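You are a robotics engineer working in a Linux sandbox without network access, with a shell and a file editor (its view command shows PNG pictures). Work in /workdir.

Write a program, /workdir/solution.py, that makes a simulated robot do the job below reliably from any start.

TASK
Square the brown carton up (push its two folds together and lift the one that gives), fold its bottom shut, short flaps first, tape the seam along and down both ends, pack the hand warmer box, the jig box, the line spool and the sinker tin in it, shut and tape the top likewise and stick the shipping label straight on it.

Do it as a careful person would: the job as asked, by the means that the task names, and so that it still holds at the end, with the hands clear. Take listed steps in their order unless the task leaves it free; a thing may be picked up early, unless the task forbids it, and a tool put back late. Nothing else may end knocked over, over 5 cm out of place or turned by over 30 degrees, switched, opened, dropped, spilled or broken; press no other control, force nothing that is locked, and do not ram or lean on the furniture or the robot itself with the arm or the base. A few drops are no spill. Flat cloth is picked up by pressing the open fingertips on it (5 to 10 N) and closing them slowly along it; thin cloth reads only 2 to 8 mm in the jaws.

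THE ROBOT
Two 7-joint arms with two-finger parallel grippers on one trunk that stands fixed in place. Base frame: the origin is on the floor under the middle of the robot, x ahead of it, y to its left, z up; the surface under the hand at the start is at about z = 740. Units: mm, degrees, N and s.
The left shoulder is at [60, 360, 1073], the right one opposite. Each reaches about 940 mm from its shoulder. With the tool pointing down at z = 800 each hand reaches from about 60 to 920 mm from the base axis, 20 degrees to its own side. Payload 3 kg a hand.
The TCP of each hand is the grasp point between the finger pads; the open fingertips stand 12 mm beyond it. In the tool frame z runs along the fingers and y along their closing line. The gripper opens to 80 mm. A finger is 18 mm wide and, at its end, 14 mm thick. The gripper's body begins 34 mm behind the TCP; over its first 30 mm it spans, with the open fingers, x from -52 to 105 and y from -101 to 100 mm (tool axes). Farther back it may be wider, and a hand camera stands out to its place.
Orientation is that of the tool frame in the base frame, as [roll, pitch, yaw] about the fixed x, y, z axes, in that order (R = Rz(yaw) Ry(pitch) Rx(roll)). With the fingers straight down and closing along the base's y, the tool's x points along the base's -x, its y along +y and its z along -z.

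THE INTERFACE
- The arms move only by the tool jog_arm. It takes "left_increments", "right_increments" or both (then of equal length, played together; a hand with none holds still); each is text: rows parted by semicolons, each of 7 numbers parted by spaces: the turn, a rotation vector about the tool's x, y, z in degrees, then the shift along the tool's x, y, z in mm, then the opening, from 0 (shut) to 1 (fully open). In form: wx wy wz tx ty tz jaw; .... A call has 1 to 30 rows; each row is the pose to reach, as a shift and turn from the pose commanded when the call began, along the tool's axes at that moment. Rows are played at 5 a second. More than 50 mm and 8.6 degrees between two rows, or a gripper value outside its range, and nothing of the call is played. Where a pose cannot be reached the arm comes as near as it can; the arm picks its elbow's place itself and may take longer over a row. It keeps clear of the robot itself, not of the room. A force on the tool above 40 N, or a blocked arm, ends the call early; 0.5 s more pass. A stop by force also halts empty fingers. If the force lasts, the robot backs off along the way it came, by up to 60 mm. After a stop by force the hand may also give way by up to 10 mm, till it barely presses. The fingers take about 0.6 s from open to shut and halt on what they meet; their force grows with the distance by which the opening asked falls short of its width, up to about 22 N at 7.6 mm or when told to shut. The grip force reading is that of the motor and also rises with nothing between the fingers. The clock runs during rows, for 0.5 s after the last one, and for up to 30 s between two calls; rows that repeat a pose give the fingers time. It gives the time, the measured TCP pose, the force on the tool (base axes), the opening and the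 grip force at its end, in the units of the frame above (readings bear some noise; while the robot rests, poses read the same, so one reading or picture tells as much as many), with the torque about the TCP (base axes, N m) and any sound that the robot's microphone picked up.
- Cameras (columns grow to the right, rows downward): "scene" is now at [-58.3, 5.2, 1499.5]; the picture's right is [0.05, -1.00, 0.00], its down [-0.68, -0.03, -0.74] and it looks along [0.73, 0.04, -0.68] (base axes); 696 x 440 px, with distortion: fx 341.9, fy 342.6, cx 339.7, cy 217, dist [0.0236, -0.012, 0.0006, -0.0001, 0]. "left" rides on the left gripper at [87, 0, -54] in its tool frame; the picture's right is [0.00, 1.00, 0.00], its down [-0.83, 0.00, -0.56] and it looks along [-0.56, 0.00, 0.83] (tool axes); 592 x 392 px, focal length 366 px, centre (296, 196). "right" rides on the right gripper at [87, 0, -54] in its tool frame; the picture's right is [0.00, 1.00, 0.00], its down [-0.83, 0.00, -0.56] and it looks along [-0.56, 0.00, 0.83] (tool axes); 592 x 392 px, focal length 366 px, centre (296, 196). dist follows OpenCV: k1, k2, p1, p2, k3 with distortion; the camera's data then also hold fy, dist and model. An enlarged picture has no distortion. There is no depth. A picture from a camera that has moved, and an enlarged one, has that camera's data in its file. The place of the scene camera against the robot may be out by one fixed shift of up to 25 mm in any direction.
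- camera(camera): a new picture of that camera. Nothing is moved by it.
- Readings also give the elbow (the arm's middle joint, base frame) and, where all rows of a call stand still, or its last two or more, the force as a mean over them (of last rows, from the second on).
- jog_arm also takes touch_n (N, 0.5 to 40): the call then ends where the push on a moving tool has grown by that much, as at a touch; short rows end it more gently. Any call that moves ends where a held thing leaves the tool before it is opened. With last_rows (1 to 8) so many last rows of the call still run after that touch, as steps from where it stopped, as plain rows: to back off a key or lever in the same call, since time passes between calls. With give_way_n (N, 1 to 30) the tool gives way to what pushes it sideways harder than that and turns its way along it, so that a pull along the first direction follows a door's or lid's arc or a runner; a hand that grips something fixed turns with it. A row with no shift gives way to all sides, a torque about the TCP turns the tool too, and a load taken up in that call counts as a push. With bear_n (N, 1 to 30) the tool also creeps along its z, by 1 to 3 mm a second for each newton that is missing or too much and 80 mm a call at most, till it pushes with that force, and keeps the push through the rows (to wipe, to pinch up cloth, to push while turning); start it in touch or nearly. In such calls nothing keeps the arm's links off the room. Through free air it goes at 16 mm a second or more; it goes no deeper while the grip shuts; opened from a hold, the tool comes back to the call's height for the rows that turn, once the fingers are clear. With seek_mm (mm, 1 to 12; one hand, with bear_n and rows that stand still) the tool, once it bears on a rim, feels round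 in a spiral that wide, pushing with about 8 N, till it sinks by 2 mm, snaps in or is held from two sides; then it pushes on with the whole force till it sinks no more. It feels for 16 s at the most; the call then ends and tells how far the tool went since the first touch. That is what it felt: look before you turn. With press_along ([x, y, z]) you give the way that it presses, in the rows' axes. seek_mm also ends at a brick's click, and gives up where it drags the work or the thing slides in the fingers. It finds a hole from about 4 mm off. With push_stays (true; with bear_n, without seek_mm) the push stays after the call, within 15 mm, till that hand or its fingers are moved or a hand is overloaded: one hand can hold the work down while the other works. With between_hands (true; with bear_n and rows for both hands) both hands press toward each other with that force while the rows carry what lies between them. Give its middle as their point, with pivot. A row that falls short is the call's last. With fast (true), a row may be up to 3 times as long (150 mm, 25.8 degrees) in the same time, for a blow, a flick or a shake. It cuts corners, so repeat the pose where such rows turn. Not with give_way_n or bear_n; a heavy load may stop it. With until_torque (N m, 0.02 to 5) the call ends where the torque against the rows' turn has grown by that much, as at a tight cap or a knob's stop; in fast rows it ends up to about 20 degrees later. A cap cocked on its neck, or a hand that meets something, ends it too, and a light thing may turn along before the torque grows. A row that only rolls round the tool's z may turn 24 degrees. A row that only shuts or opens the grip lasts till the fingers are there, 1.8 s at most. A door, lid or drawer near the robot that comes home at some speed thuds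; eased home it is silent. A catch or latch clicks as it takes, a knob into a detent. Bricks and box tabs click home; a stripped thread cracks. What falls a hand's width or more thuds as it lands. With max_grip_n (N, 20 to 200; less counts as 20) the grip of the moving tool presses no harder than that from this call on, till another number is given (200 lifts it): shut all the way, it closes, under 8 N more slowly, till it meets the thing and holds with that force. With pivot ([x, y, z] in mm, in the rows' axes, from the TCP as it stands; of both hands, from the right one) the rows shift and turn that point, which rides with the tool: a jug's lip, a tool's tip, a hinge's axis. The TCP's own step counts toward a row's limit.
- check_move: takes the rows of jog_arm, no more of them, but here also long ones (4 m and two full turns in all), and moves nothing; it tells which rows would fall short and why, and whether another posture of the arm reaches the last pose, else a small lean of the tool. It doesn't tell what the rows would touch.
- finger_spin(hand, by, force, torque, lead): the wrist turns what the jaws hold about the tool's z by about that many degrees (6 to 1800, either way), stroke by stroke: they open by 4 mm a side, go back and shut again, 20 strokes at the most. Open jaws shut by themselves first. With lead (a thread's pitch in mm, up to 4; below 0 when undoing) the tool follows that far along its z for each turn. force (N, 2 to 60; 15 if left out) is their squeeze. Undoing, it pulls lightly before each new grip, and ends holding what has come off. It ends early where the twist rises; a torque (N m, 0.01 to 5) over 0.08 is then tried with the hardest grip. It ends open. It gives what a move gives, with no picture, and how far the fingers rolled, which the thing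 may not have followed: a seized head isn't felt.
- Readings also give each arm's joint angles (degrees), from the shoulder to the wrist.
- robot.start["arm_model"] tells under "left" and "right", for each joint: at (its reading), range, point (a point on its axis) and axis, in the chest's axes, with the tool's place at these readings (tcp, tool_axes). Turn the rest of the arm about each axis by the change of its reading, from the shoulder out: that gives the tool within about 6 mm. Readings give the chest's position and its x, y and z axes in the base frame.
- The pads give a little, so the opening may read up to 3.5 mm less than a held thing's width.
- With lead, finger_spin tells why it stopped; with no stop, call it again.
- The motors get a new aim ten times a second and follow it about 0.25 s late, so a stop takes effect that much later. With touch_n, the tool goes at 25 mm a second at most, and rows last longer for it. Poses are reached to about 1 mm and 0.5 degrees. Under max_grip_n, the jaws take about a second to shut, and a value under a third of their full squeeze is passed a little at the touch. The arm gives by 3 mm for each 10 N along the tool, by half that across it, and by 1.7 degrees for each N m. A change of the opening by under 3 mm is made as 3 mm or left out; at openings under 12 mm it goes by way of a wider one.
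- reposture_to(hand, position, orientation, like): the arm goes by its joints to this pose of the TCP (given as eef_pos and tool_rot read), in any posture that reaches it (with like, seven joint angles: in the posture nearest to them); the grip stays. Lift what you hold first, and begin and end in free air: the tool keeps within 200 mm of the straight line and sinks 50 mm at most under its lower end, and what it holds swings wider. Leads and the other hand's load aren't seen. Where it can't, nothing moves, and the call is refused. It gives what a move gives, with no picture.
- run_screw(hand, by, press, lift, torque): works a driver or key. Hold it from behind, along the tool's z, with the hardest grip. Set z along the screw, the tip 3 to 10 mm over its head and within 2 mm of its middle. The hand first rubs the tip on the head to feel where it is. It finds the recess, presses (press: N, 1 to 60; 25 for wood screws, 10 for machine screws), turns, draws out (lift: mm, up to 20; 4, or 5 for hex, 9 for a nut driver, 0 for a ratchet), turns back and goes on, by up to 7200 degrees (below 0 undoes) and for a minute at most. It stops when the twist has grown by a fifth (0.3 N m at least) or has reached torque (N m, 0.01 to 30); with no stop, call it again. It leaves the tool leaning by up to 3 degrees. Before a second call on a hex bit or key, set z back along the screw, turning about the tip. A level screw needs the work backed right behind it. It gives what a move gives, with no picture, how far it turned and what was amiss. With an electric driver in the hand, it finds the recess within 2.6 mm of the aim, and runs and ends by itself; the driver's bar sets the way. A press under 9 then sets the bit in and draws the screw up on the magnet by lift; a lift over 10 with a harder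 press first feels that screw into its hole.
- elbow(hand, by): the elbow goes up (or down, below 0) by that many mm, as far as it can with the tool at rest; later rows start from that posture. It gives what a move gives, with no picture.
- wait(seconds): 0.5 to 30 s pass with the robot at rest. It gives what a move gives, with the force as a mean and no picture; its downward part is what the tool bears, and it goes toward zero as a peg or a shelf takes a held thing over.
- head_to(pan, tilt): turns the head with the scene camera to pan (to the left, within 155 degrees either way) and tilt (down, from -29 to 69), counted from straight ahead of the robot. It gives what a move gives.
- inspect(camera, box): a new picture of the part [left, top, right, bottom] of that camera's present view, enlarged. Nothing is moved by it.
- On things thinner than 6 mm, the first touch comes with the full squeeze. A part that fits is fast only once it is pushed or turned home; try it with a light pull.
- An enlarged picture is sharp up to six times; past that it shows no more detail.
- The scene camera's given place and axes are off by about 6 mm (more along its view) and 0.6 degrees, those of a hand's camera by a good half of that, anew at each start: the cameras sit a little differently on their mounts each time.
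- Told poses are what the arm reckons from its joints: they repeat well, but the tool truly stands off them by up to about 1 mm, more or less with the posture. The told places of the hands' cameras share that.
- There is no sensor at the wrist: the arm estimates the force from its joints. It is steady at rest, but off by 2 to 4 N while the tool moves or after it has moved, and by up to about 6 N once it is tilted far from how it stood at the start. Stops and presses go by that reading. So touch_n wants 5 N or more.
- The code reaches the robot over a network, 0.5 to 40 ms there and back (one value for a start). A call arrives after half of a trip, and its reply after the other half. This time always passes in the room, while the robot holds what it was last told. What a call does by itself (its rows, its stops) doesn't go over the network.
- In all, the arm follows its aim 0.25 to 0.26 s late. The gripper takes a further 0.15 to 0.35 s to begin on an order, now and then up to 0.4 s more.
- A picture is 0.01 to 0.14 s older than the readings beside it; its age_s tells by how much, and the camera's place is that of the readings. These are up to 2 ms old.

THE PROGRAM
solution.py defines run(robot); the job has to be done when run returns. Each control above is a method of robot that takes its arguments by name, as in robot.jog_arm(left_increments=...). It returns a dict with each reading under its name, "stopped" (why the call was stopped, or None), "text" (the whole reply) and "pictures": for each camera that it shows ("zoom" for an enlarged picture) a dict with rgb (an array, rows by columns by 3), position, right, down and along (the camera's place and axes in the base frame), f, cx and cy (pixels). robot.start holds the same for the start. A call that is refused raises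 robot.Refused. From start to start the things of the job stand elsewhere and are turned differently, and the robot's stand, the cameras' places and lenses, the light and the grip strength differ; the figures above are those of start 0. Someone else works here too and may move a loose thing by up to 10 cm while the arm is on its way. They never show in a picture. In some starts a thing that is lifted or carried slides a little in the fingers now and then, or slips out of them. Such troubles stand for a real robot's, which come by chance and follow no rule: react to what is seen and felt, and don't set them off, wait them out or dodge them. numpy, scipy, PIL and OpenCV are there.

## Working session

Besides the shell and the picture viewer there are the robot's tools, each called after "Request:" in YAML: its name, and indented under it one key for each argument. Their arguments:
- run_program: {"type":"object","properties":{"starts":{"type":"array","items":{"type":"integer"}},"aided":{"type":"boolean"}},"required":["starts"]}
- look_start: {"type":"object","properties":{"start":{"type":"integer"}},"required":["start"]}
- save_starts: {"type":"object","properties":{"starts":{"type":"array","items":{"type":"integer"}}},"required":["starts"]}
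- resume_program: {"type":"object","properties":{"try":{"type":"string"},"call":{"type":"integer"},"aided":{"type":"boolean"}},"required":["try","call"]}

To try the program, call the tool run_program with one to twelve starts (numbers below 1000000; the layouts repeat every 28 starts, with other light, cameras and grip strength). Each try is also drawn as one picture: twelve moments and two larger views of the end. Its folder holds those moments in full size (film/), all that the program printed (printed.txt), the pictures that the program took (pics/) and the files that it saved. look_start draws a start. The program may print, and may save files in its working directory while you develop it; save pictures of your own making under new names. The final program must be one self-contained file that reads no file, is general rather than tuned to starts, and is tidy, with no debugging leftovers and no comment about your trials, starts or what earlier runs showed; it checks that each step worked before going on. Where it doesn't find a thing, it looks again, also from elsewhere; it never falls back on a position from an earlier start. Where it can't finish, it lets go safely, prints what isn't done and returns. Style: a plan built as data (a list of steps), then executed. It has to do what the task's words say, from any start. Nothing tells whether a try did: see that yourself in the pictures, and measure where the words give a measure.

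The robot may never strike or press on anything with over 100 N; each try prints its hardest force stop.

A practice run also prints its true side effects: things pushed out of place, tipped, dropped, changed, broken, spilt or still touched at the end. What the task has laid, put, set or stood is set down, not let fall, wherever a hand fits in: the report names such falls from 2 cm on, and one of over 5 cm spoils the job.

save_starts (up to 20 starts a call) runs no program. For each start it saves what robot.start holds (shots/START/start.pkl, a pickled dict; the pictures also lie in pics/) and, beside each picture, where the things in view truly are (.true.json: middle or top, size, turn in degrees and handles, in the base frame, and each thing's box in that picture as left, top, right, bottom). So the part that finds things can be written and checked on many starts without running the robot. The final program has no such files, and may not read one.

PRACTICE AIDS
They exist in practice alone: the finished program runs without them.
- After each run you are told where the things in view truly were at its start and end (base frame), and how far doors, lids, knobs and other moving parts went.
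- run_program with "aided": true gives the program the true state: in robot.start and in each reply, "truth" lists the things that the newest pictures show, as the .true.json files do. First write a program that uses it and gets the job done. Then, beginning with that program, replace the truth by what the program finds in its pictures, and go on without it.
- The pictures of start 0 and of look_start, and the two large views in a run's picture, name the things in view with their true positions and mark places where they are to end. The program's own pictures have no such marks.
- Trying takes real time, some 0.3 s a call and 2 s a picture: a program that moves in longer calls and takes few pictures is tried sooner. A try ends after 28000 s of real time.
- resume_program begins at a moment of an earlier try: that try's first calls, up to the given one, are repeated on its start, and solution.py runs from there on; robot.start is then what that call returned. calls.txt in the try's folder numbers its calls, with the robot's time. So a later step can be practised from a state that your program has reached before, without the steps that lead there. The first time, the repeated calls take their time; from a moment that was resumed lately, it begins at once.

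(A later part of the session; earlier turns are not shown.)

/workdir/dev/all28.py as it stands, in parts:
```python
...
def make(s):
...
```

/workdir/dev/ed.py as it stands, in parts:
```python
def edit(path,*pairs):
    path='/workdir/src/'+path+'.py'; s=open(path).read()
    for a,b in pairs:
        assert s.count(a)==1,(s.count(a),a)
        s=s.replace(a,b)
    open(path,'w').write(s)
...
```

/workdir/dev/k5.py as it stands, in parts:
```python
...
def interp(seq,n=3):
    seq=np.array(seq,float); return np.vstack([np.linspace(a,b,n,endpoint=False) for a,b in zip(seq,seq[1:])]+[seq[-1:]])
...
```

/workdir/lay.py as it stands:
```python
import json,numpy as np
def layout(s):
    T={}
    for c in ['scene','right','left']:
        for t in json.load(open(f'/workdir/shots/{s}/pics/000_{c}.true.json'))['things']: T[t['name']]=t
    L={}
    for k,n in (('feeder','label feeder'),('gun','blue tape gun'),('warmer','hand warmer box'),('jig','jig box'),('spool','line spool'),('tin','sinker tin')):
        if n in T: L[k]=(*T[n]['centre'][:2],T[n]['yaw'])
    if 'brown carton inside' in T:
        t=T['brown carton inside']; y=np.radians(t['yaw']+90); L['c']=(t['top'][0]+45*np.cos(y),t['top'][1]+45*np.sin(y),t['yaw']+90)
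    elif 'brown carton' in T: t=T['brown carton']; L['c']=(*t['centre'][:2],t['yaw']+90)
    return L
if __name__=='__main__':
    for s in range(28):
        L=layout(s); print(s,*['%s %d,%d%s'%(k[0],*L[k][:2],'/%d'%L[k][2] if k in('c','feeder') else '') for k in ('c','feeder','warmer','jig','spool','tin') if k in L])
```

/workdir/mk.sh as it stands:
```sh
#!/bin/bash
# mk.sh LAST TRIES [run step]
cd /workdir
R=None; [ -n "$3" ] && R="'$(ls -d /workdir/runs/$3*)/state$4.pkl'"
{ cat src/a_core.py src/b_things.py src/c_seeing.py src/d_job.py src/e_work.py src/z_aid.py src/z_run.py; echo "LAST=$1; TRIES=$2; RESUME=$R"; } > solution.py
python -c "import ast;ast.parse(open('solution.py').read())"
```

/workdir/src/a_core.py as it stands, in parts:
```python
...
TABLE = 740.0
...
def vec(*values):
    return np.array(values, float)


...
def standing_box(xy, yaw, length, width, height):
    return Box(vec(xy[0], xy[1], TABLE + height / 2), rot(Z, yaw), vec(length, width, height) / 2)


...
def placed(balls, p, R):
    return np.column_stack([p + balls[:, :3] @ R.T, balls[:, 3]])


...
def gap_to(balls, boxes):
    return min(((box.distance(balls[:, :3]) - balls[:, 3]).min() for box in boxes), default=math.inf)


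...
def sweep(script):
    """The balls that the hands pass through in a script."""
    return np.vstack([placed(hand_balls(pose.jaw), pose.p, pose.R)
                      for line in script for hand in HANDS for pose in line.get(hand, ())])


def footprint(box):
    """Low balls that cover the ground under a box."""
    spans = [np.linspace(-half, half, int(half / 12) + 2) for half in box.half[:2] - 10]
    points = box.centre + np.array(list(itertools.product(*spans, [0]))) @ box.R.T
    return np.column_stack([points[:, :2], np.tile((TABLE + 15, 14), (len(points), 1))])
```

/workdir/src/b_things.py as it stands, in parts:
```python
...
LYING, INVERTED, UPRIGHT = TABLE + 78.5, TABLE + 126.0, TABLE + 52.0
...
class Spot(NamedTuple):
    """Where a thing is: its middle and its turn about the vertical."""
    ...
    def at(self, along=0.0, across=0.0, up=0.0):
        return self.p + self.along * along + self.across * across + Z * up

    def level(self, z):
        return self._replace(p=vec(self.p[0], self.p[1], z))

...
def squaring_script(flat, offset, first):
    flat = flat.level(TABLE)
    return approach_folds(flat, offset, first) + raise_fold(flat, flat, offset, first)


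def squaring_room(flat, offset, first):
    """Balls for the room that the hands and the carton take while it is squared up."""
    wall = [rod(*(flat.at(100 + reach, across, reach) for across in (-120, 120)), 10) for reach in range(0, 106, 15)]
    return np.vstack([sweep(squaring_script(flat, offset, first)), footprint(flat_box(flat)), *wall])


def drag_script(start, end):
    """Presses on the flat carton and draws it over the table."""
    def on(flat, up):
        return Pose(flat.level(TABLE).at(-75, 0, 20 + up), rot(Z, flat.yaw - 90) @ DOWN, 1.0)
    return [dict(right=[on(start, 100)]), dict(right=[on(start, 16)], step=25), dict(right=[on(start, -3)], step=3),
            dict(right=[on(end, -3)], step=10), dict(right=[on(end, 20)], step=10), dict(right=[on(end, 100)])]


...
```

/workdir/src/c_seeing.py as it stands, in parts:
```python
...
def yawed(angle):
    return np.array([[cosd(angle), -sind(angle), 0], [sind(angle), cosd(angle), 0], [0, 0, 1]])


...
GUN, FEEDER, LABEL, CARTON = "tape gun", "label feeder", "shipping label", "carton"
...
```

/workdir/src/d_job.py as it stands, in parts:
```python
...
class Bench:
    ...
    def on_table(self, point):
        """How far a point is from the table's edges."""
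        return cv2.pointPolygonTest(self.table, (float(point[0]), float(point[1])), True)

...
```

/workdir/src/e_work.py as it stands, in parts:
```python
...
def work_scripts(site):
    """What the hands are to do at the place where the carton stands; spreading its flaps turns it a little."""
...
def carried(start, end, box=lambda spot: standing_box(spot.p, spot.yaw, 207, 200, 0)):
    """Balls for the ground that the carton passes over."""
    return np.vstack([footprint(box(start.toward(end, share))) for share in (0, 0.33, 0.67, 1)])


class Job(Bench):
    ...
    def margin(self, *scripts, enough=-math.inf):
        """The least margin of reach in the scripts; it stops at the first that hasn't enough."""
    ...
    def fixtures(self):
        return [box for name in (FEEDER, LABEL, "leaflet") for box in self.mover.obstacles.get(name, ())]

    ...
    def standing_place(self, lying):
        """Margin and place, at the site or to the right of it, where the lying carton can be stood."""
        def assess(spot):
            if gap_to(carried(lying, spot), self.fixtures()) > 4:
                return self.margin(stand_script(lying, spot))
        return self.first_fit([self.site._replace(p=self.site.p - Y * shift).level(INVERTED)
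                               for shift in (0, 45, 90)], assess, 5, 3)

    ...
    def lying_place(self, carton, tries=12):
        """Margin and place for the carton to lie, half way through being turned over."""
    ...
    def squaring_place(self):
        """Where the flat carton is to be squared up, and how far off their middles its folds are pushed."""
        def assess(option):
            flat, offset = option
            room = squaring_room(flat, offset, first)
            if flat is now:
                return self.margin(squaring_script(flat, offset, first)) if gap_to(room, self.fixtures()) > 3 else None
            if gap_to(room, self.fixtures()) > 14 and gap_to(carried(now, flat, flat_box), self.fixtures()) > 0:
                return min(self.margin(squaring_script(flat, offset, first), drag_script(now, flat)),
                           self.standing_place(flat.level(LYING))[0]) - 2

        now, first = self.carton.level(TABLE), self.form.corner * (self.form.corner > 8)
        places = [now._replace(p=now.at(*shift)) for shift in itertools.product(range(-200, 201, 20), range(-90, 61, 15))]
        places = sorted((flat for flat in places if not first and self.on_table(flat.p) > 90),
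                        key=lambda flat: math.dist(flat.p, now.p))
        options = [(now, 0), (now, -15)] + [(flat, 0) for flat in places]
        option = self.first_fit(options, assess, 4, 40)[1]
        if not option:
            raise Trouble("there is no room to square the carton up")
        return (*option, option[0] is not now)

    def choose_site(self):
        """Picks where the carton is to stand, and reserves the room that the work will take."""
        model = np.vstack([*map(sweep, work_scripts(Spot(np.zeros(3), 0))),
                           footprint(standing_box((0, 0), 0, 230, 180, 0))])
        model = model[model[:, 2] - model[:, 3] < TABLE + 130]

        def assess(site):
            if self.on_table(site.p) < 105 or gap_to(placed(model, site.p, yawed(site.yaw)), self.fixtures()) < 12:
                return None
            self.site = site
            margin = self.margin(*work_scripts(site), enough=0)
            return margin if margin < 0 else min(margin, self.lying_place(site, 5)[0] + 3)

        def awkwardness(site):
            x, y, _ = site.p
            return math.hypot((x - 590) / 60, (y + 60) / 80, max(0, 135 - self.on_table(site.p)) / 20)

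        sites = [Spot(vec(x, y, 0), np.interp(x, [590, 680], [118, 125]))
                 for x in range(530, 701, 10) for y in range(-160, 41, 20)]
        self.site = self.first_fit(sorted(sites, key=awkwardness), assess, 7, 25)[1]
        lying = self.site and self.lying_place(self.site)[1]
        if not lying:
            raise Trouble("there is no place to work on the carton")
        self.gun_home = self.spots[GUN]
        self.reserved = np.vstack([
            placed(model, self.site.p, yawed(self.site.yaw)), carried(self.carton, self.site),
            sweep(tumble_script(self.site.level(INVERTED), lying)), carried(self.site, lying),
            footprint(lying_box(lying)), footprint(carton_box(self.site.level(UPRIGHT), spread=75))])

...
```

```bash
cd /workdir; sed -n 340,700p src/e_work.py; cat dev/all28.py dev/st.py dev/ed.py dev/lg.sh
```

```text
    def stand(self, z):
        def assess(spot):
            return min(self.standing_place(spot)[0], self.slide_leans(spot)[0])

        if self.form.z == LYING and self.standing_place(self.carton)[0] < 0:
            spot = self.first_fit(self.lying_places(self.site), assess, 3, 12)[1]
            if spot:
                self.slide(spot)
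        if self.form.z == LYING:
            spot = (self.standing_place(self.carton)[1] or self.site).level(z)
            self.make_room(carried(self.carton, spot))
            self.rework(lambda carton: stand_script(carton, spot), Form(z), spot)
        if self.form.z != z:
            raise Trouble("the carton doesn't stand")

    def lay_down(self):
        if self.form.z == INVERTED:
            self.centre()
            spot = self.lying_place(self.carton)[1]
            if not spot:
                raise Trouble("there is no place to lay the carton")
            self.make_room(carried(self.carton, spot), footprint(lying_box(spot)))
            self.rework(lambda carton: tumble_script(carton, spot), Form(LYING, 90, 90, 90), spot)
        if self.form.z != LYING:
            raise Trouble("the carton doesn't lie on its side")

    def slide_leans(self, spot):
        """The best margin for sliding the carton to a spot, and the hands' leans for it."""
        def worth(leans):
            script = slide_script(self.carton, spot, leans)
            room = np.vstack([sweep(script), carried(self.carton, spot)[-99:]])
            return min(self.margin(script), gap_to(room, self.fixtures()))
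        spot, lowest = spot.level(self.form.z), self.flaps[1::2].min()
        leans = () if lowest < -15 else (45, 25) if lowest > 60 and self.form.z != LYING else (45,)
        return max(((worth(pair), pair) for pair in itertools.product(leans, repeat=2)), default=(-math.inf, None))

    def slide(self, spot):
        spot, leans = spot.level(self.form.z), self.slide_leans(spot)[1]
        self.make_room(carried(self.carton, spot))
        self.rework(lambda carton: slide_script(carton, spot, leans), spot=spot)

    def centre(self, script_for=None):
        """Slides the carton back to its site if it has strayed, or if a script is out of easy reach."""
        strayed = max(math.dist(self.carton.p[:2], self.site.p[:2]) / 22, abs(self.carton.yaw - self.site.yaw) / 8)
        if strayed > 1 or strayed > 0.3 and script_for and self.margin(script_for(self.carton)) < 2:
            if self.slide_leans(self.site)[0] > -4:
                self.slide(self.site)

    def spread(self, long):
        kind, angles = ("long", slice(0, 4, 2)) if long else ("short", slice(1, 4, 2))
        most = LONG_SPREAD if long else SHORT_SPREAD
        if self.flaps[angles].max() > -33:
            self.centre(lambda carton: packing_script(carton, next(iter(ITEMS.values()))))
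            self.rework(lambda carton: spread_script(carton, long, most), self.form._replace(**{kind: -0.57 * most}))
        if self.flaps[angles].max() > -33:
            raise Trouble("the %s flaps don't stay apart" % kind)

    def fold(self, long):
        def script_for(carton):
            return script(carton, min(self.flaps[angles].min(), 0))

        kind, angles = ("long", slice(0, 4, 2)) if long else ("short", slice(1, 4, 2))
        script, rest, least = (long_flaps_script, 52, 35) if long else (short_flaps_script, 87, 65)
        if self.flaps[angles].min() < least:
            self.centre(script_for)
            self.rework(script_for, self.form._replace(**{kind: rest}))
        if self.flaps[angles].min() < least:
            raise Trouble("the %s flaps don't stay folded" % kind)

    def see_gun(self):
        """How the gun seems to have slid and tipped from the meant hold, to the hand's camera."""
        hand = self.mover.measured("right")

        def model(values):
            grasp = slid(GUN_GRASP, *values)
            R = hand.R @ grasp.R.T
            return set_at(KINDS[GUN].solids, hand.p - R @ grasp.p, R)
        looks = Looks(("blue",), ("table", "amber", "card", "white"))
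        return fit([self.eyes.whole("right")], looks, model, [(0, 0, 0)], (3, 2, 2), 0.4, (0.2, 10, 0.2)).values

    def roll_tape(self):
        """Runs the gun over the seam, feeling for the first end and keeping the roller pressed on."""
        mover = self.mover
        self.ready(lambda carton: taping_script(carton, self.grasp), self.form._replace(long=90, short=90))
        self.check_hold("right")
        slip = self.see_gun() - self.gun_seen
        if DEV: print('slip',slip.round(1),end=' ')
        if np.abs(slip).max() > 8:
            self.put_gun_down()
            raise Trouble("the tape gun has slid in the fingers")
        self.grasp = slid(GUN_GRASP, *slip) if (np.abs(slip) > (1.5, 3.5, 2)).any() else GUN_GRASP
        mover.perform(tape_start_script(self.carton, self.grasp)[1:], True)
        carton = self.felt(self.carton, -self.carton.along)
        for k in range(len(tape_run_script(carton, self.grasp))):
            line = tape_run_script(carton, self.grasp)[k]
            normal = line.pop("feel", None)
            mover.move(**line)
            if normal is not None:
                carton = self.felt(carton, normal)
        self.arrive()

    def felt(self, carton, normal):
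        """The carton, shifted so that its face with this normal lies against the roller."""
        hand = self.mover.measured("right")
        roller = hand.p + hand.R @ self.grasp.R.T @ (ROLLER - self.grasp.p)
        beyond = (roller - carton.p) @ normal - (53 + ROLLER_RADIUS if normal[2] else END)
        if DEV: print('%.1f'%beyond,end=' ')
        carton = carton._replace(p=carton.p + normal * beyond)
        if math.dist(carton.p, self.carton.p) > 18:
            raise Trouble("the roller doesn't meet the carton")
        return carton

    def put_gun_down(self):
        """Puts the gun back, or aside while its own place is needed."""
        free = gap_to(self.reserved, gun_boxes(self.gun_home)) > 5
        self.put(GUN, self.gun_home if free else self.free_spot(GUN, self.reserved))

    def bare_places(self):
        """Those parts of the seam and of the ends that show no tape."""
        carton, views = self.carton, self.see_carton()
        places = {"the seam at %d" % along: (Z, [carton.at(along + step, 0, 53) for step in (-4, 0, 4)])
                  for along in range(-90, 91, 20)}
        for side, name in ((1, "left"), (-1, "right")):
            places["the %s end" % name] = (carton.along * side,
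                                           [carton.at(HALF_LENGTH * side, 0, 53 - down) for down in (24, 28, 32)])
        bare = []
        for name, (normal, points) in places.items():
            def squareness(view):
                return unit(view.p - points[1]) @ normal if view.shows(points[1], 20) else -1
            if max(map(squareness, views)) < 0.5:
                hand = "left" if (points[1] - carton.p) @ carton.along > 0 else "right"
                views.append(self.look_from(hand, points[1], bearing(carton.p - points[1]), 330, (50, 40)))
            view = max(views, key=squareness)
            middle, beside = (view.saturation([point + carton.across * off for point in points for off in offs])
                              for offs in ((-9, -4, 4, 9), (-52, -44, 44, 52)))
            if DEV: self.mover.robot.say('sat',name,'%.0f'%(100*(middle-beside)))
            if middle - beside < 0.07:
                bare.append(name)
        return bare

    def tape(self):
        if self.form.long < 80 or self.bare_places():
            self.centre(lambda carton: taping_script(carton, GUN_GRASP))
            self.take(GUN)
            self.roll_tape()
        if self.held["right"]:
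            self.mover.park("left")
            self.put_gun_down()
        bare = self.bare_places()
        if bare or self.form.long < 80:
            raise Trouble("there is no tape on " + ", ".join(bare or ["the flaps"]))

    def return_gun(self):
        self.glance()
        if not self.gun_at_home:
            self.take(GUN)
            self.put(GUN, self.gun_home)

    def is_inside(self, name):
        view = self.look_from("left", self.carton.p, self.carton.yaw - 90, 330, (12, 20))
        rows, columns = np.nonzero(view.mask(ITEMS[name].colour))
        points = view.on_level(np.column_stack([columns, rows]), TABLE + 30)
        inside = standing_box(self.carton.p, self.carton.yaw, 200, 150, 100).distance(points) == 0
        return inside.sum() * (view.depth(self.carton.p - Z * 25) / view.f) ** 2 > 150

    def pack(self, name):
        mover, item = self.mover, ITEMS[name]
        if name in self.packed:
            return
        self.take(name)
        script = self.ready(lambda carton: packing_script(carton, item))
        self.check_hold("left")
        mover.perform(script[:-1], True)
        mover.move(**script[-1])
        if mover.measured("left").p[2] - packing_pose(self.carton, item).p[2] > 14:
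            raise Trouble("the hand doesn't get down into the carton")
        self.let_go("left", (item.width + 12) / 80)
        mover.shift("left", Z * 50, step=12)
        mover.shift("left", Z * 80)
        if not self.is_inside(name):
            raise Trouble("the %s isn't in the carton" % name)
        self.packed.add(name)
        self.see_carton()

    # ---- the label

    def label_place(self):
        """Where the carton is to stand for its label, which hand takes that, and on which side its camera goes."""
        def assess(option):
            spot, hold = option
            peel, lay = peel_script(self.spots[LABEL], *hold), lay_script(spot, *hold) + dab_script(spot, hold[0])
            if (gap_to(sweep(peel), [carton_box(spot, 3)]) > 12 and self.on_table(spot.p) > 100
                    and gap_to(sweep(lay), self.fixtures()) > 0):
                margin = min(reach[hold], self.margin(lay))
                return margin if margin < 0 or spot is self.carton else min(margin, self.slide_leans(spot)[0])

        reach = {hold: self.margin(peel_script(self.spots[LABEL], *hold)) for hold in itertools.product(HANDS, (1, -1))}
        spots = [Spot(self.carton.p + vec(x, y, 0), yaw) for x in range(-60, 61, 30) for y in range(-240, 181, 30)
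                 for yaw in (110, 95, 80)]
        spots.sort(key=lambda spot: math.dist(spot.p, self.carton.p) + abs(spot.yaw - self.carton.yaw))
        options = itertools.product([self.carton] + spots, [hold for hold in reach if reach[hold] > 2])
        option = self.first_fit(options, assess, 5, 60)[1]
        if not option:
            raise Trouble("there is no room to take the label")
        return option

    def see_label(self):
        """How the label has shifted and turned in the fingers, to the other hand's and the head's cameras."""
        hand = self.mover.measured(self.label_hold[0])
        sheet = [block((-LABEL_WIDTH / 2, 0, -LABEL_LENGTH / 2), (LABEL_WIDTH / 2, 0, LABEL_LENGTH / 2))]

        def model(values):
            held = held_label(*values)
            return set_at(sheet, hand.p + hand.R @ held.p, hand.R @ held.R)
        views = self.eyes.look(hand.p + hand.R[:, 2] * 60, 130)
        found = fit(views, Looks(("white",), ("table", "card", "amber", "dark")), model,
                    [(0, 0, 0, 0)], (4, 3, 3, 4), 0.7, 1.0)
        if DEV: print('label',found.values.round(1),round(found.seen,2),round(found.wrong,2),end=' ')
        if found.seen < 0.25:
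            raise Trouble("the label isn't in the fingers")
        return found.values[:3] * (np.abs(found.values[:3]) > (5, 3, 2))

    def take_label(self):
        if LABEL in self.held.values():
            return
        for _ in range(3):
            label = self.spots[LABEL]
            spot, self.label_hold = self.label_place()
            hand = self.label_hold[0]
            if spot is not self.carton:
                self.slide(spot)
            self.mover.grip(**{hand: 1.0})
            views = [self.look_from(hand, label.p, label.yaw, 260)]
            if not self.locate(LABEL, views):
                self.find(FEEDER)
                self.find(LABEL)
            elif math.dist(label.p, self.spots[LABEL].p) < 10:
                break
        self.mover.perform(peel_script(self.spots[LABEL], *self.label_hold))
        if self.locate(LABEL, self.eyes.look(label.p, 130, ("scene",))):
            raise Trouble("the label stayed on its feeder")
        self.forget(LABEL)
        self.held[hand], self.mover.load[hand] = LABEL, rod((0, 0, 20), (0, 0, 90), 40)

    def stick_label(self):
        mover, hand = self.mover, self.label_hold[0]
        if self.held[hand] == LABEL:
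            self.ready(lambda carton: lay_script(carton, *self.label_hold))
            script = lay_script(self.carton, *self.label_hold, self.see_label())
            mover.move(**script[0], step=10)
            mover.perform(script[1:], True)
            self.held[hand] = mover.load[hand] = None
            mover.perform(dab_script(self.carton, hand), True)
        views = self.see_carton()
        meant = Spot(facing(self.carton, hand).at(0, LABEL_OFFSET), self.carton.yaw)
        kind = KINDS[LABEL]._replace(looks=Looks(("white",), ("card", "amber", "table")), z=self.carton.p[2] + 53)
        stuck = fit_kind(views, kind, [meant])
        if DEV: print('stuck',stuck and ((stuck.p-meant.p)[:2].round(1),round(stuck.yaw-meant.yaw,1)),end=' ')
        if not stuck or abs(stuck.yaw - meant.yaw) > 5:
            raise Trouble("the label doesn't lie flat and straight on the carton")

    # ---- after trouble

    def clear_hands(self):
        """Lets go of the carton and lifts the hands off the work, the one with the tape gun first."""
        mover = self.mover
        for hand in HANDS:
            if self.held[hand] and not self.holds(hand):
                self.forget(self.held[hand])
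                self.held[hand] = mover.load[hand] = None
        for hand in HANDS[::-1]:
            if not self.held[hand] and mover.aim[hand].jaw < 0.3:
                mover.grip(**{hand: 0.5})
            pose = mover.aim[hand]
            if clearances(*mover.body(hand), mover.boxes()).min() < 30:
                with contextlib.suppress(Trouble, mover.robot.Refused):
                    mover.move(**{hand: [pose.backed(15).raised(15), pose.backed(30).raised(130)]}, step=20)

    def recover(self):
        self.clear_hands()
        if self.carton and self.site:
            self.see_carton()
            self.glance()
            for name in {*ITEMS, GUN} - {*self.spots, *self.packed, *self.held.values()}:
                if name in ITEMS and self.form.z == UPRIGHT and self.is_inside(name):
                    self.packed.add(name)
                else:
                    self.find(name)

    def give_up(self):
        """Sets down what the hands hold, and takes them out of the way."""
        self.clear_hands()
        for name in self.held.values():
            with contextlib.suppress(Trouble, self.mover.robot.Refused):
                if name == GUN:
                    self.put(GUN, self.gun_home)
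                elif name in ITEMS:
                    self.put(name, self.free_spot(name, footprint(self.extent)))
        with contextlib.suppress(Trouble, self.mover.robot.Refused):
            self.mover.park(*HANDS)


ATTEMPTS = 5
PLAN = [
    ("find the things", Job.survey),
    ("choose a place to work", Job.choose_site),
    ("square the carton up", Job.square_up),
    ("stand it bottom up", Job.stand, INVERTED),
    ("fold the short bottom flaps", Job.fold, False),
    ("fold the long bottom flaps", Job.fold, True),
    ("tape the bottom", Job.tape),
    ("lay it on its side", Job.lay_down),
    ("stand it upright", Job.stand, UPRIGHT),
    ("bend the short top flaps apart", Job.spread, False),
    ("bend the long top flaps apart", Job.spread, True),
    *[("pack the " + name, Job.pack, name) for name in ITEMS],
    ("fold the short top flaps", Job.fold, False),
    ("fold the long top flaps", Job.fold, True),
    ("tape the top", Job.tape),
    ("take the label", Job.take_label),
    ("stick the label on", Job.stick_label),
    ("put the tape gun back", Job.return_gun)]
exec(open('/workdir/dev/st.py').read())
from lay import layout
import multiprocessing as mp
def make(s):
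    st=pickle.load(open('/workdir/shots/%d/start.pkl'%s,'rb')); job=Job(Fake(st)); L=layout(s)
    v=job.eyes.frames['scene']; job.table=table_outline(v)
    x,y,a=L['c']; job.note_carton(FLAT,(x,y,a+90,2,0,0,0,0)); job.heading_for=job.carton
    f=x-187+14; c=Spot(vec(x,y,0),a)
    job.table=np.float32([c.at(u,w)[:2] for u,w in ((-173,-560+y),(-173,930+y),(500,930+y),(500,-560+y))])
    for k,n in (('warmer','hand warmer box'),('jig','jig box'),('spool','line spool'),('tin','sinker tin'),('gun',GUN)):
        if k in L: job.note(n,Spot(vec(*L[k][:2],KINDS[n].z),L[k][2]))
    if GUN not in job.spots: job.note(GUN,Spot(vec(x,y-380,769),0))
    T={t['name']:t for c in ('scene','left','right') for t in __import__('json').load(open('/workdir/shots/%d/pics/000_%s.true.json'%(s,c)))['things']}
    t=T['shipping label']; lab=Spot(vec(*t['centre']),t['yaw']+90); job.note(LABEL,lab); job.note(FEEDER,Spot(lab.at(26),lab.yaw).level(777.5))
    return job
def one(s):
    job=make(s); t0=time.time(); o='%2d c%s f%s'%(s,job.carton.p[:2].round(),job.spots[FEEDER].p[:2].round())
    try:
        job.choose_site(); S=job.site; o+=' site %d,%d,%d m%.0f'%(*S.p[:2],S.yaw,job.margin(*work_scripts(S)))
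        p,off,e=job.squaring_place(); o+=' sq %s %d'%((p.p-job.carton.p)[:2].round() if e else '-',off)
        m,sp=job.standing_place(p.level(LYING)); o+=' st %.0f %s'%(m,sp and round(sp.p[1]-S.p[1]))
        m,ly=job.lying_place(S); sp=job.standing_place(ly)[1]; o+=' ly %.0f %d'%(m,sp.p[1]-S.p[1])
        job.note_carton(Form(UPRIGHT),(*sp.p[:2],S.yaw,90,0,0,0,0)); o+=' sl %.0f'%job.slide_leans(S)[0]
        job.note_carton(Form(UPRIGHT,90,90,90),(*S.p[:2],S.yaw-5,90,90,90,90,90)); sp,side=job.label_place()
        o+=' label %s %s%d'%('-' if sp is job.carton else '%d,%d,%d'%(*sp.p[:2],sp.yaw),side[0][0],side[1])
    except Trouble as e: o+=' TROUBLE %s'%e
    return o+' %.0fs'%(time.time()-t0)
if __name__=='__main__':
    for o in mp.Pool(2).imap(one,eval(sys.argv[1])): print(o,flush=True)
import sys,glob; sys.path.insert(0,'/workdir')
exec(open('/workdir/solution.py').read())
class Fake:
    Refused=Exception
    def __init__(s,start): s.start=start; s.now={}
    def say(s,*a): pass
def load(run,k):
    S=undump(pickle.load(open(glob.glob('/workdir/runs/%s*/state%d.pkl'%(run,k))[0],'rb')))
    st=pickle.load(open('/workdir/shots/6/start.pkl','rb')); st['pictures']=S['pics']
    job=Job(Fake(st)); job.__dict__.update(S['job']); job.mover.obstacles=S['obs']; job.eyes.errors=S['err']
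    return job
def pic(f):
    import json; from PIL import Image
    d=json.load(open(f[:-4]+'.json')); d['rgb']=np.array(Image.open(f).convert('RGB')); return d
def edit(path,*pairs):
    path='/workdir/src/'+path+'.py'; s=open(path).read()
    for a,b in pairs:
        assert s.count(a)==1,(s.count(a),a)
        s=s.replace(a,b)
    open(path,'w').write(s)
def cut(path,start,end,new=''):
    path='/workdir/src/'+path+'.py'; s=open(path).read()
    assert s.count(start)==1,(s.count(start),start)
    i=s.index(start); j=s.index(end,i+1) if end else len(s)
    open(path,'w').write(s[:i]+new+s[j:])
#!/bin/bash
# lg.sh run from to : compact log
awk -v a=$2 -v b=$3 '/^[0-9]/{n=$1} n>=a&&n<=b' /workdir/runs/$1*/log.txt | grep -v "^# sat \|^[0-9]* t[0-9]* \(rep\|ins\|cam\)\|${4:-^# SEEN}" | sed 's/ q[-0-9,]*//g; s/ t[0-9]* jog//; s/(the readings.*//; s/ | $//' | cut -c1-170
```

```bash
cd /workdir; cat lay.py | head -50; OMP_NUM_THREADS=1 python dev/all28.py "range(28)"
```

```text
import json,numpy as np
def layout(s):
    T={}
    for c in ['scene','right','left']:
        for t in json.load(open(f'/workdir/shots/{s}/pics/000_{c}.true.json'))['things']: T[t['name']]=t
    L={}
    for k,n in (('feeder','label feeder'),('gun','blue tape gun'),('warmer','hand warmer box'),('jig','jig box'),('spool','line spool'),('tin','sinker tin')):
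        if n in T: L[k]=(*T[n]['centre'][:2],T[n]['yaw'])
    if 'brown carton inside' in T:
        t=T['brown carton inside']; y=np.radians(t['yaw']+90); L['c']=(t['top'][0]+45*np.cos(y),t['top'][1]+45*np.sin(y),t['yaw']+90)
    elif 'brown carton' in T: t=T['brown carton']; L['c']=(*t['centre'][:2],t['yaw']+90)
    return L
if __name__=='__main__':
    for s in range(28):
        L=layout(s); print(s,*['%s %d,%d%s'%(k[0],*L[k][:2],'/%d'%L[k][2] if k in('c','feeder') else '') for k in ('c','feeder','warmer','jig','spool','tin') if k in L])
 0 c[ 750. -175.] f[884.  51.] site 690,-40,125 m3 sq [-60. -40.] 0 st 7 -45 ly 0 -45 sl -inf label 690,-130,110 l1 17s
 1 c[ 720. -203.] f[865.   4.] TROUBLE there is no place to work on the carton 3s
 2 c[ 700. -175.] f[903.  60.] site 650,-60,122 m10 sq - 0 st 18 0 ly 18 0 sl 23 label 650,-180,110 l1 7s
 3 c[ 680. -193.] f[912.  21.] site 640,-60,121 m12 sq - 0 st 20 0 ly 21 0 sl 30 label 610,-90,110 l1 6s
 4 c[ 700. -225.] f[864. -24.] site 650,-80,122 m10 sq [-60.   0.] 0 st 17 0 ly 22 0 sl 16 label 650,-230,110 l1 12s
 5 c[ 700. -275.] f[ 904. -162.] site 650,-60,122 m10 TROUBLE there is no room to square the carton up 7s
 6 c[ 700. -125.] f[877.  84.] site 650,-60,122 m10 sq [-45. -20.] 0 st 16 0 ly 18 0 sl 23 label - l1 6s
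 7 c[ 700. -175.] f[871. 101.] site 650,-60,122 m10 sq - 0 st 18 0 ly 18 0 sl 23 label - l1 5s
 8 c[ 650. -275.] f[822. -91.] site 600,-120,118 m10 sq [-60.  20.] 0 st 8 0 ly 15 0 sl 14 label 600,-240,95 l1 14s
 9 c[ 650. -175.] f[833.  21.] site 610,-60,119 m11 sq [-45. -20.] 0 st 16 0 ly 24 0 sl 30 label 580,-60,110 l1 7s
10 c[ 650. -125.] f[818. 120.] site 610,-60,119 m11 sq [-30. -20.] 0 st 24 0 ly 24 0 sl 30 label 610,-60,95 l1 7s
11 c[ 700. -275.] f[857.   3.] site 650,-60,122 m10 sq [-30.   0.] 0 st 15 0 ly 18 0 sl 16 label 650,-150,110 l1 10s
12 c[ 700. -175.] f[893.  23.] site 650,-60,122 m10 sq [-30. -20.] 0 st 18 0 ly 18 0 sl 23 label - l1 6s
13 c[ 700. -125.] f[859. 133.] site 650,-60,122 m10 sq - 0 st 18 0 ly 18 0 sl 23 label - l1 5s
14 c[ 699. -167.] f[744.  98.] site 630,-100,121 m10 sq [-41. -44.] 0 st 16 0 ly 10 0 sl 24 label - l1 17s
15 c[ 700. -125.] f[864.  66.] site 650,-60,122 m10 sq [-60. -20.] 0 st 18 0 ly 18 0 sl 23 label 650,-180,110 l1 10s
16 c[ 662. -128.] f[876. 133.] site 620,-60,120 m11 sq - 0 st 26 0 ly 25 0 sl 32 label - l1 5s
17 c[ 650. -275.] f[849. -87.] site 610,-60,119 m11 sq [-30. -20.] 0 st 7 0 ly 24 0 sl 12 label 610,-210,110 l1 9s
18 c[ 577. -214.] f[796. -28.] site 580,-60,118 m10 sq - 0 st 9 0 ly 21 0 sl 13 label 580,90,110 l-1 12s
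19 c[ 650. -125.] f[820. 119.] site 610,-60,119 m11 sq - 0 st 29 0 ly 24 0 sl 30 label - l1 5s
20 c[ 600. -225.] f[794. -53.] site 580,-80,118 m10 sq [-45.   0.] 0 st 6 0 ly 18 0 sl 14 label 550,10,95 l-1 13s
21 c[ 700. -125.] f[821.  87.] site 650,-60,122 m10 sq [-15. -60.] 0 st 17 0 ly 17 0 sl 23 label - l1 6s
22 c[ 700. -225.] f[881.  -4.] site 650,-60,122 m10 sq [-45.   0.] 0 st 18 0 ly 18 0 sl 23 label 710,-210,110 l1 9s
23 c[ 650. -225.] f[838. -38.] site 610,-60,119 m11 sq [-45.   0.] 0 st 13 0 ly 24 0 sl 16 label 610,-180,110 l1 9s
24 c[ 700. -125.] f[901.  44.] site 650,-60,122 m10 sq [-45.   0.] 0 st 17 0 ly 18 0 sl 23 label - l1 4s
25 c[ 650. -225.] f[844.   0.] site 610,-60,119 m11 sq [-30.   0.] 0 st 14 0 ly 24 0 sl 30 label 610,-180,95 l1 8s
26 c[ 650. -225.] f[769. 101.] site 610,-60,119 m11 sq - 0 st 18 0 ly 19 0 sl 28 label 670,-150,110 l1 11s
27 c[ 650. -125.] f[826. 122.] site 610,-60,119 m11 sq - 0 st 29 0 ly 24 0 sl 30 label - l1 5s
```

```bash
cd /workdir; cat > dev/g2.py <<'E'
exec(open('/workdir/dev/all28.py').read().split("def one")[0])
s=int(sys.argv[1]); job=make(s)
print(job.table, job.carton, job.spots[FEEDER])
names=['pk0','pk1','pk2','pk3','lfS','sfS','lf','sf','spL','spS','tU','tI']
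ms=[sweep(x) for x in work_scripts(Spot(np.zeros(3),0))]
ms=[m[m[:,2]-m[:,3]<TABLE+130] for m in ms]
for x in (650,660,670,680,690):
  for y in (-160,-140,-120,-100,-80,-60,-40):
    site=Spot(vec(x,y,0), np.interp(x, [590, 680], [118, 125]))
    g=[gap_to(placed(m,site.p,yawed(site.yaw)),job.fixtures()) if len(m) else 999 for m in ms]
    fp=gap_to(placed(footprint(standing_box((0, 0), 0, 230, 180, 0)),site.p,yawed(site.yaw)),job.fixtures())
    print(x,y,'edge %.0f'%job.on_table(site.p),names[int(np.argmin(g))],'%.0f'%min(g),'fp %.0f'%fp)
E
OMP_NUM_THREADS=1 python dev/g2.py 1
```

```text
[[  682.4059    578.4523 ]
 [  423.6701   -888.91125]
 [ 1086.4457  -1005.7765 ]
 [ 1345.1815    461.58704]] Spot(p=array([ 720.31634889, -202.814168  ,  818.5       ]), yaw=80.0) Spot(p=array([865.22768888,   4.28996929, 777.5       ]), yaw=14.0)
650 -160 edge 96 tU 31 fp 85
650 -140 edge 93 tU 29 fp 75
650 -120 edge 89 tU 30 fp 64
650 -100 edge 86 spL 38 fp 53
650 -80 edge 82 spL 36 fp 42
650 -60 edge 79 lfS 32 fp 32
650 -40 edge 75 lfS 28 fp 21
660 -160 edge 106 tU 28 fp 77
660 -140 edge 103 tU 26 fp 67
660 -120 edge 99 tU 28 fp 55
660 -100 edge 96 lfS 32 fp 44
660 -80 edge 92 lfS 28 fp 33
660 -60 edge 89 lfS 25 fp 23
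660 -40 edge 85 lfS 22 fp 11
670 -160 edge 116 tU 25 fp 69
670 -140 edge 113 tU 25 fp 58
670 -120 edge 109 tU 27 fp 46
670 -100 edge 106 lfS 25 fp 35
670 -80 edge 102 lfS 22 fp 25
670 -60 edge 99 lfS 19 fp 13
670 -40 edge 95 lfS 16 fp 1
680 -160 edge 126 tU 24 fp 62
680 -140 edge 122 tU 24 fp 50
680 -120 edge 119 lfS 22 fp 38
680 -100 edge 115 lfS 19 fp 27
680 -80 edge 112 lfS 17 fp 16
680 -60 edge 108 lfS 15 fp 4
680 -40 edge 105 lfS 14 fp -6
690 -160 edge 136 tU 24 fp 53
690 -140 edge 132 tU 24 fp 41
690 -120 edge 129 lfS 17 fp 30
690 -100 edge 125 lfS 15 fp 20
690 -80 edge 122 lfS 14 fp 7
690 -60 edge 118 lfS 14 fp -4
690 -40 edge 115 lfS 14 fp -12
```

View /workdir/shots/1/pics/000_scene.png

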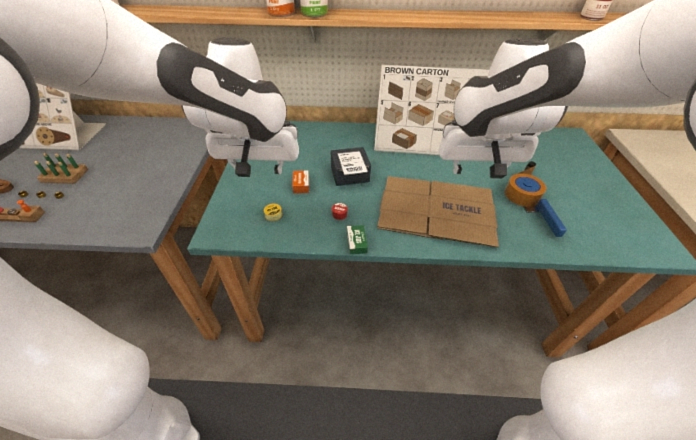

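```bash
cd /workdir; cat > dev/g3.py <<'E'
exec(open('/workdir/dev/all28.py').read().split("def one")[0])
s=int(sys.argv[1]); job=make(s)
job.mover.obstacles={k:v for k,v in job.mover.obstacles.items() if k in (FEEDER,LABEL)}
names=['pk0','pk1','pk2','pk3','lfS','sfS','lf','sf','spL','spS','tU','tI']
print(' '*22,*['%4s'%n for n in names])
for x,y,a in eval(sys.argv[2]):
    site=Spot(vec(x,y,0), a); job.site=site
    print(x,y,a,'edge %3.0f'%job.on_table(site.p),*['%4.0f'%job.margin(s) for s in work_scripts(site)], 'ly %.0f'%job.lying_place(site,5)[0])
E
OMP_NUM_THREADS=1 python dev/g3.py 1 "[(x,y,a) for x,y in ((660,-140),(670,-100),(650,-100),(660,-60)) for a in (115,125,135)]"
```

```text
                        pk0  pk1  pk2  pk3  lfS  sfS   lf   sf  spL  spS   tU   tI
660 -140 115 edge 103 -inf   17 -inf   23 -inf   31    1   33   18   41   12   12 ly 20
660 -140 125 edge 103 -inf   20 -inf   21    6   26   19   21   30   40    7   -2 ly 8
660 -140 135 edge 103 -inf   22 -inf   17   24   15   35    4   31   29    1    1 ly -8
670 -100 115 edge 106    6   24 -inf   32 -inf   30    4   33   22   41   12   13 ly 14
670 -100 125 edge 106 -inf   27    1   30    9   27   22   16   32   36    7    1 ly 7
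670 -100 135 edge 106 -inf   30    6   26   27    9   35 -inf   30   22    2    5 ly -8
650 -100 115 edge  86   13   32    4   38    1   29   14   33   30   40   11   15 ly 23
650 -100 125 edge  86    7   35    9   35   19   25   32   23   35   39    9    3 ly 16
650 -100 135 edge  86    1   35   14   32   33   19   35    7   30   31   -2  -40 ly -8
660 -60 115 edge  89   22   38   11   43    3   31   16   29   31   40   12   16 ly 6
660 -60 125 edge  89   16   40   16   42   21   27   34   19   36   38   11    6 ly 14
660 -60 135 edge  89   11   37   20   40   33   13   35    0   30   22   -6    1 ly -8
```

```bash
cd /workdir; cat > dev/g4.py <<'E'
exec(open('/workdir/dev/all28.py').read().split("def one")[0])
s=int(sys.argv[1]); job=make(s); job.choose_site(); print(job.site, job.spots[FEEDER])
job.mover.obstacles={k:v for k,v in job.mover.obstacles.items() if k in (FEEDER,LABEL)}
now=job.carton.level(TABLE)
for a,c in eval(sys.argv[2]):
    flat=now._replace(p=now.at(a,c))
    print(a,c,'edge %.0f'%job.on_table(flat.p),'room %.0f'%gap_to(squaring_room(flat,0,0),job.fixtures()),'carried %.0f'%gap_to(carried(now, flat, flat_box), job.fixtures()),
      'sq',*['%.0f'%job.margin(squaring_script(flat,o,0)) for o in (0,-15,15)],'drag %.0f'%job.margin(drag_script(now,flat)),'stand %.0f'%job.standing_place(flat.level(LYING))[0])
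E
OMP_NUM_THREADS=1 python dev/g4.py 5 "[(a,c) for a in (0,60,120,180) for c in (0,-30,-60,-75)]"
```

```text
Spot(p=array([650., -60.,   0.]), yaw=np.float64(122.66666666666667)) Spot(p=array([ 903.99604007, -161.54623743,  777.5       ]), yaw=1.0)
0 0 edge 173 room -10 carried -10 sq -3 3 -inf drag 47 stand 16
0 -30 edge 143 room 20 carried -10 sq 9 15 3 drag 44 stand 15
0 -60 edge 113 room 50 carried -10 sq 20 26 15 drag 42 stand 11
0 -75 edge 98 room 65 carried -10 sq 26 32 20 drag 42 stand 9
60 0 edge 173 room -10 carried -10 sq 14 21 8 drag 47 stand 17
60 -30 edge 143 room 19 carried -10 sq 27 33 21 drag 45 stand 17
60 -60 edge 113 room 49 carried -10 sq 36 35 33 drag 43 stand 17
60 -75 edge 98 room 64 carried -10 sq 35 34 36 drag 42 stand 15
120 0 edge 173 room -10 carried -11 sq 30 36 23 drag 47 stand 18
120 -30 edge 143 room 20 carried -10 sq 38 37 36 drag 47 stand 18
120 -60 edge 113 room 50 carried -10 sq 35 35 37 drag 44 stand 17
120 -75 edge 98 room 65 carried -10 sq 35 32 35 drag 43 stand 17
180 0 edge 173 room -10 carried -10 sq 40 39 37 drag 47 stand 17
180 -30 edge 143 room 19 carried -10 sq 38 36 39 drag 47 stand 17
180 -60 edge 113 room 49 carried -10 sq 36 34 36 drag 45 stand 16
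180 -75 edge 98 room 64 carried -10 sq 34 34 36 drag 44 stand 16
```

```bash
cd /workdir; python - <<'E'
exec(open('dev/ed.py').read())
edit('e_work',
("gap_to(carried(now, flat, flat_box), self.fixtures()) > 0:","gap_to(carried(now, flat, flat_box), feeder) > 0:"),
("        now, first = self.carton.level(TABLE), self.form.corner * (self.form.corner > 8)\n","        now, first = self.carton.level(TABLE), self.form.corner * (self.form.corner > 8)\n        feeder = self.mover.obstacles[FEEDER]\n"),
("self.on_table(site.p) < 105 or","self.on_table(site.p) < 80 or"),
("max(0, 135 - self.on_table(site.p)) / 20)","max(0, 130 - self.on_table(site.p)) / 28)"),
("np.interp(x, [590, 680], [118, 125])","np.interp(x, [590, 680], [118, 123])"),
("assess, 7, 25)[1]","assess, 7, 40)[1]"))
E
./mk.sh 99 4; OMP_NUM_THREADS=1 python dev/all28.py "range(28)"
```

```text
 0 c[ 750. -175.] f[884.  51.] site 680,-40,123 m9 sq [-60. -40.] 0 st 11 -45 ly 11 -45 sl 8 label 680,-130,110 l1 12s
 1 c[ 720. -203.] f[865.   4.] site 660,-80,121 m9 sq [-55. -51.] 0 st 18 0 ly 18 0 sl 21 label 660,-200,110 l1 14s
 2 c[ 700. -175.] f[903.  60.] site 650,-60,121 m12 sq - 0 st 17 0 ly 17 0 sl 26 label 650,-180,110 l1 6s
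 3 c[ 680. -193.] f[912.  21.] site 630,-60,120 m11 sq - 0 st 23 0 ly 24 0 sl 32 label 630,-150,110 l1 5s
 4 c[ 700. -225.] f[864. -24.] site 640,-60,120 m11 sq [-60.   0.] 0 st 17 0 ly 20 0 sl 16 label 640,90,110 l-1 9s
 5 c[ 700. -275.] f[ 904. -162.] site 650,-60,121 m12 sq [-30.   0.] 0 st 15 0 ly 17 0 sl 15 label 650,-30,110 r1 4s
 6 c[ 700. -125.] f[877.  84.] site 650,-60,121 m12 sq [-45. -20.] 0 st 15 0 ly 17 0 sl 26 label - l1 4s
 7 c[ 700. -175.] f[871. 101.] site 650,-60,121 m12 sq - 0 st 17 0 ly 17 0 sl 26 label - l1 4s
 8 c[ 650. -275.] f[822. -91.] site 590,-60,118 m10 sq [-60.  20.] 0 st 8 0 ly 22 0 sl 11 label 590,60,110 l-1 9s
 9 c[ 650. -175.] f[833.  21.] site 600,-60,118 m10 sq [-45. -20.] 0 st 16 0 ly 23 0 sl 31 label 600,-90,110 l1 4s
10 c[ 650. -125.] f[818. 120.] site 600,-60,118 m10 sq [-30. -20.] 0 st 24 0 ly 23 0 sl 31 label 600,-60,95 l1 4s
11 c[ 700. -275.] f[857.   3.] site 650,-60,121 m12 sq [-30.   0.] 0 st 15 0 ly 17 0 sl 18 label 650,-150,110 l1 6s
12 c[ 700. -175.] f[893.  23.] site 650,-60,121 m12 sq [-30. -20.] 0 st 17 0 ly 17 0 sl 26 label - l1 4s
13 c[ 700. -125.] f[859. 133.] site 650,-60,121 m12 sq - 0 st 17 0 ly 17 0 sl 26 label - l1 3s
14 c[ 699. -167.] f[744.  98.] site 630,-100,120 m12 sq [-41. -44.] 0 st 16 0 ly 10 0 sl 24 label - l-1 7s
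15 c[ 700. -125.] f[864.  66.] site 650,-60,121 m12 sq [-60. -20.] 0 st 17 0 ly 17 0 sl 26 label 650,-180,110 l1 7s
16 c[ 662. -128.] f[876. 133.] site 620,-60,119 m10 sq - 0 st 26 0 ly 25 0 sl 33 label - l-1 4s
17 c[ 650. -275.] f[849. -87.] site 600,-60,118 m10 sq [-30. -20.] 0 st 7 0 ly 23 0 sl 22 label 600,-210,110 l1 8s
18 c[ 577. -214.] f[796. -28.] site 580,-60,118 m10 sq - 0 st 9 0 ly 21 0 sl 13 label 580,90,110 l-1 9s
19 c[ 650. -125.] f[820. 119.] site 600,-60,118 m10 sq - 0 st 29 0 ly 23 0 sl 31 label - l1 3s
20 c[ 600. -225.] f[794. -53.] site 580,-80,118 m10 sq [-45.   0.] 0 st 6 0 ly 18 0 sl 14 label 550,10,95 l-1 10s
21 c[ 700. -125.] f[821.  87.] site 650,-60,121 m12 sq [-15. -60.] 0 st 16 0 ly 16 0 sl 26 label - l1 4s
22 c[ 700. -225.] f[881.  -4.] site 650,-60,121 m12 sq [-45.   0.] 0 st 16 0 ly 17 0 sl 26 label 710,-210,110 l1 7s
23 c[ 650. -225.] f[838. -38.] site 600,-60,118 m10 sq [-45.   0.] 0 st 13 0 ly 23 0 sl 27 label 600,-180,110 l-1 7s
24 c[ 700. -125.] f[901.  44.] site 650,-60,121 m12 sq [-45.   0.] 0 st 16 0 ly 17 0 sl 26 label - l1 4s
25 c[ 650. -225.] f[844.   0.] site 600,-60,118 m10 sq [-30.   0.] 0 st 14 0 ly 23 0 sl 31 label 600,-180,95 l1 7s
26 c[ 650. -225.] f[769. 101.] site 600,-60,118 m10 sq - 0 st 18 0 ly 20 0 sl 31 label 660,-150,110 l1 6s
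27 c[ 650. -125.] f[826. 122.] site 600,-60,118 m10 sq - 0 st 29 0 ly 23 0 sl 31 label - l1 3s
```

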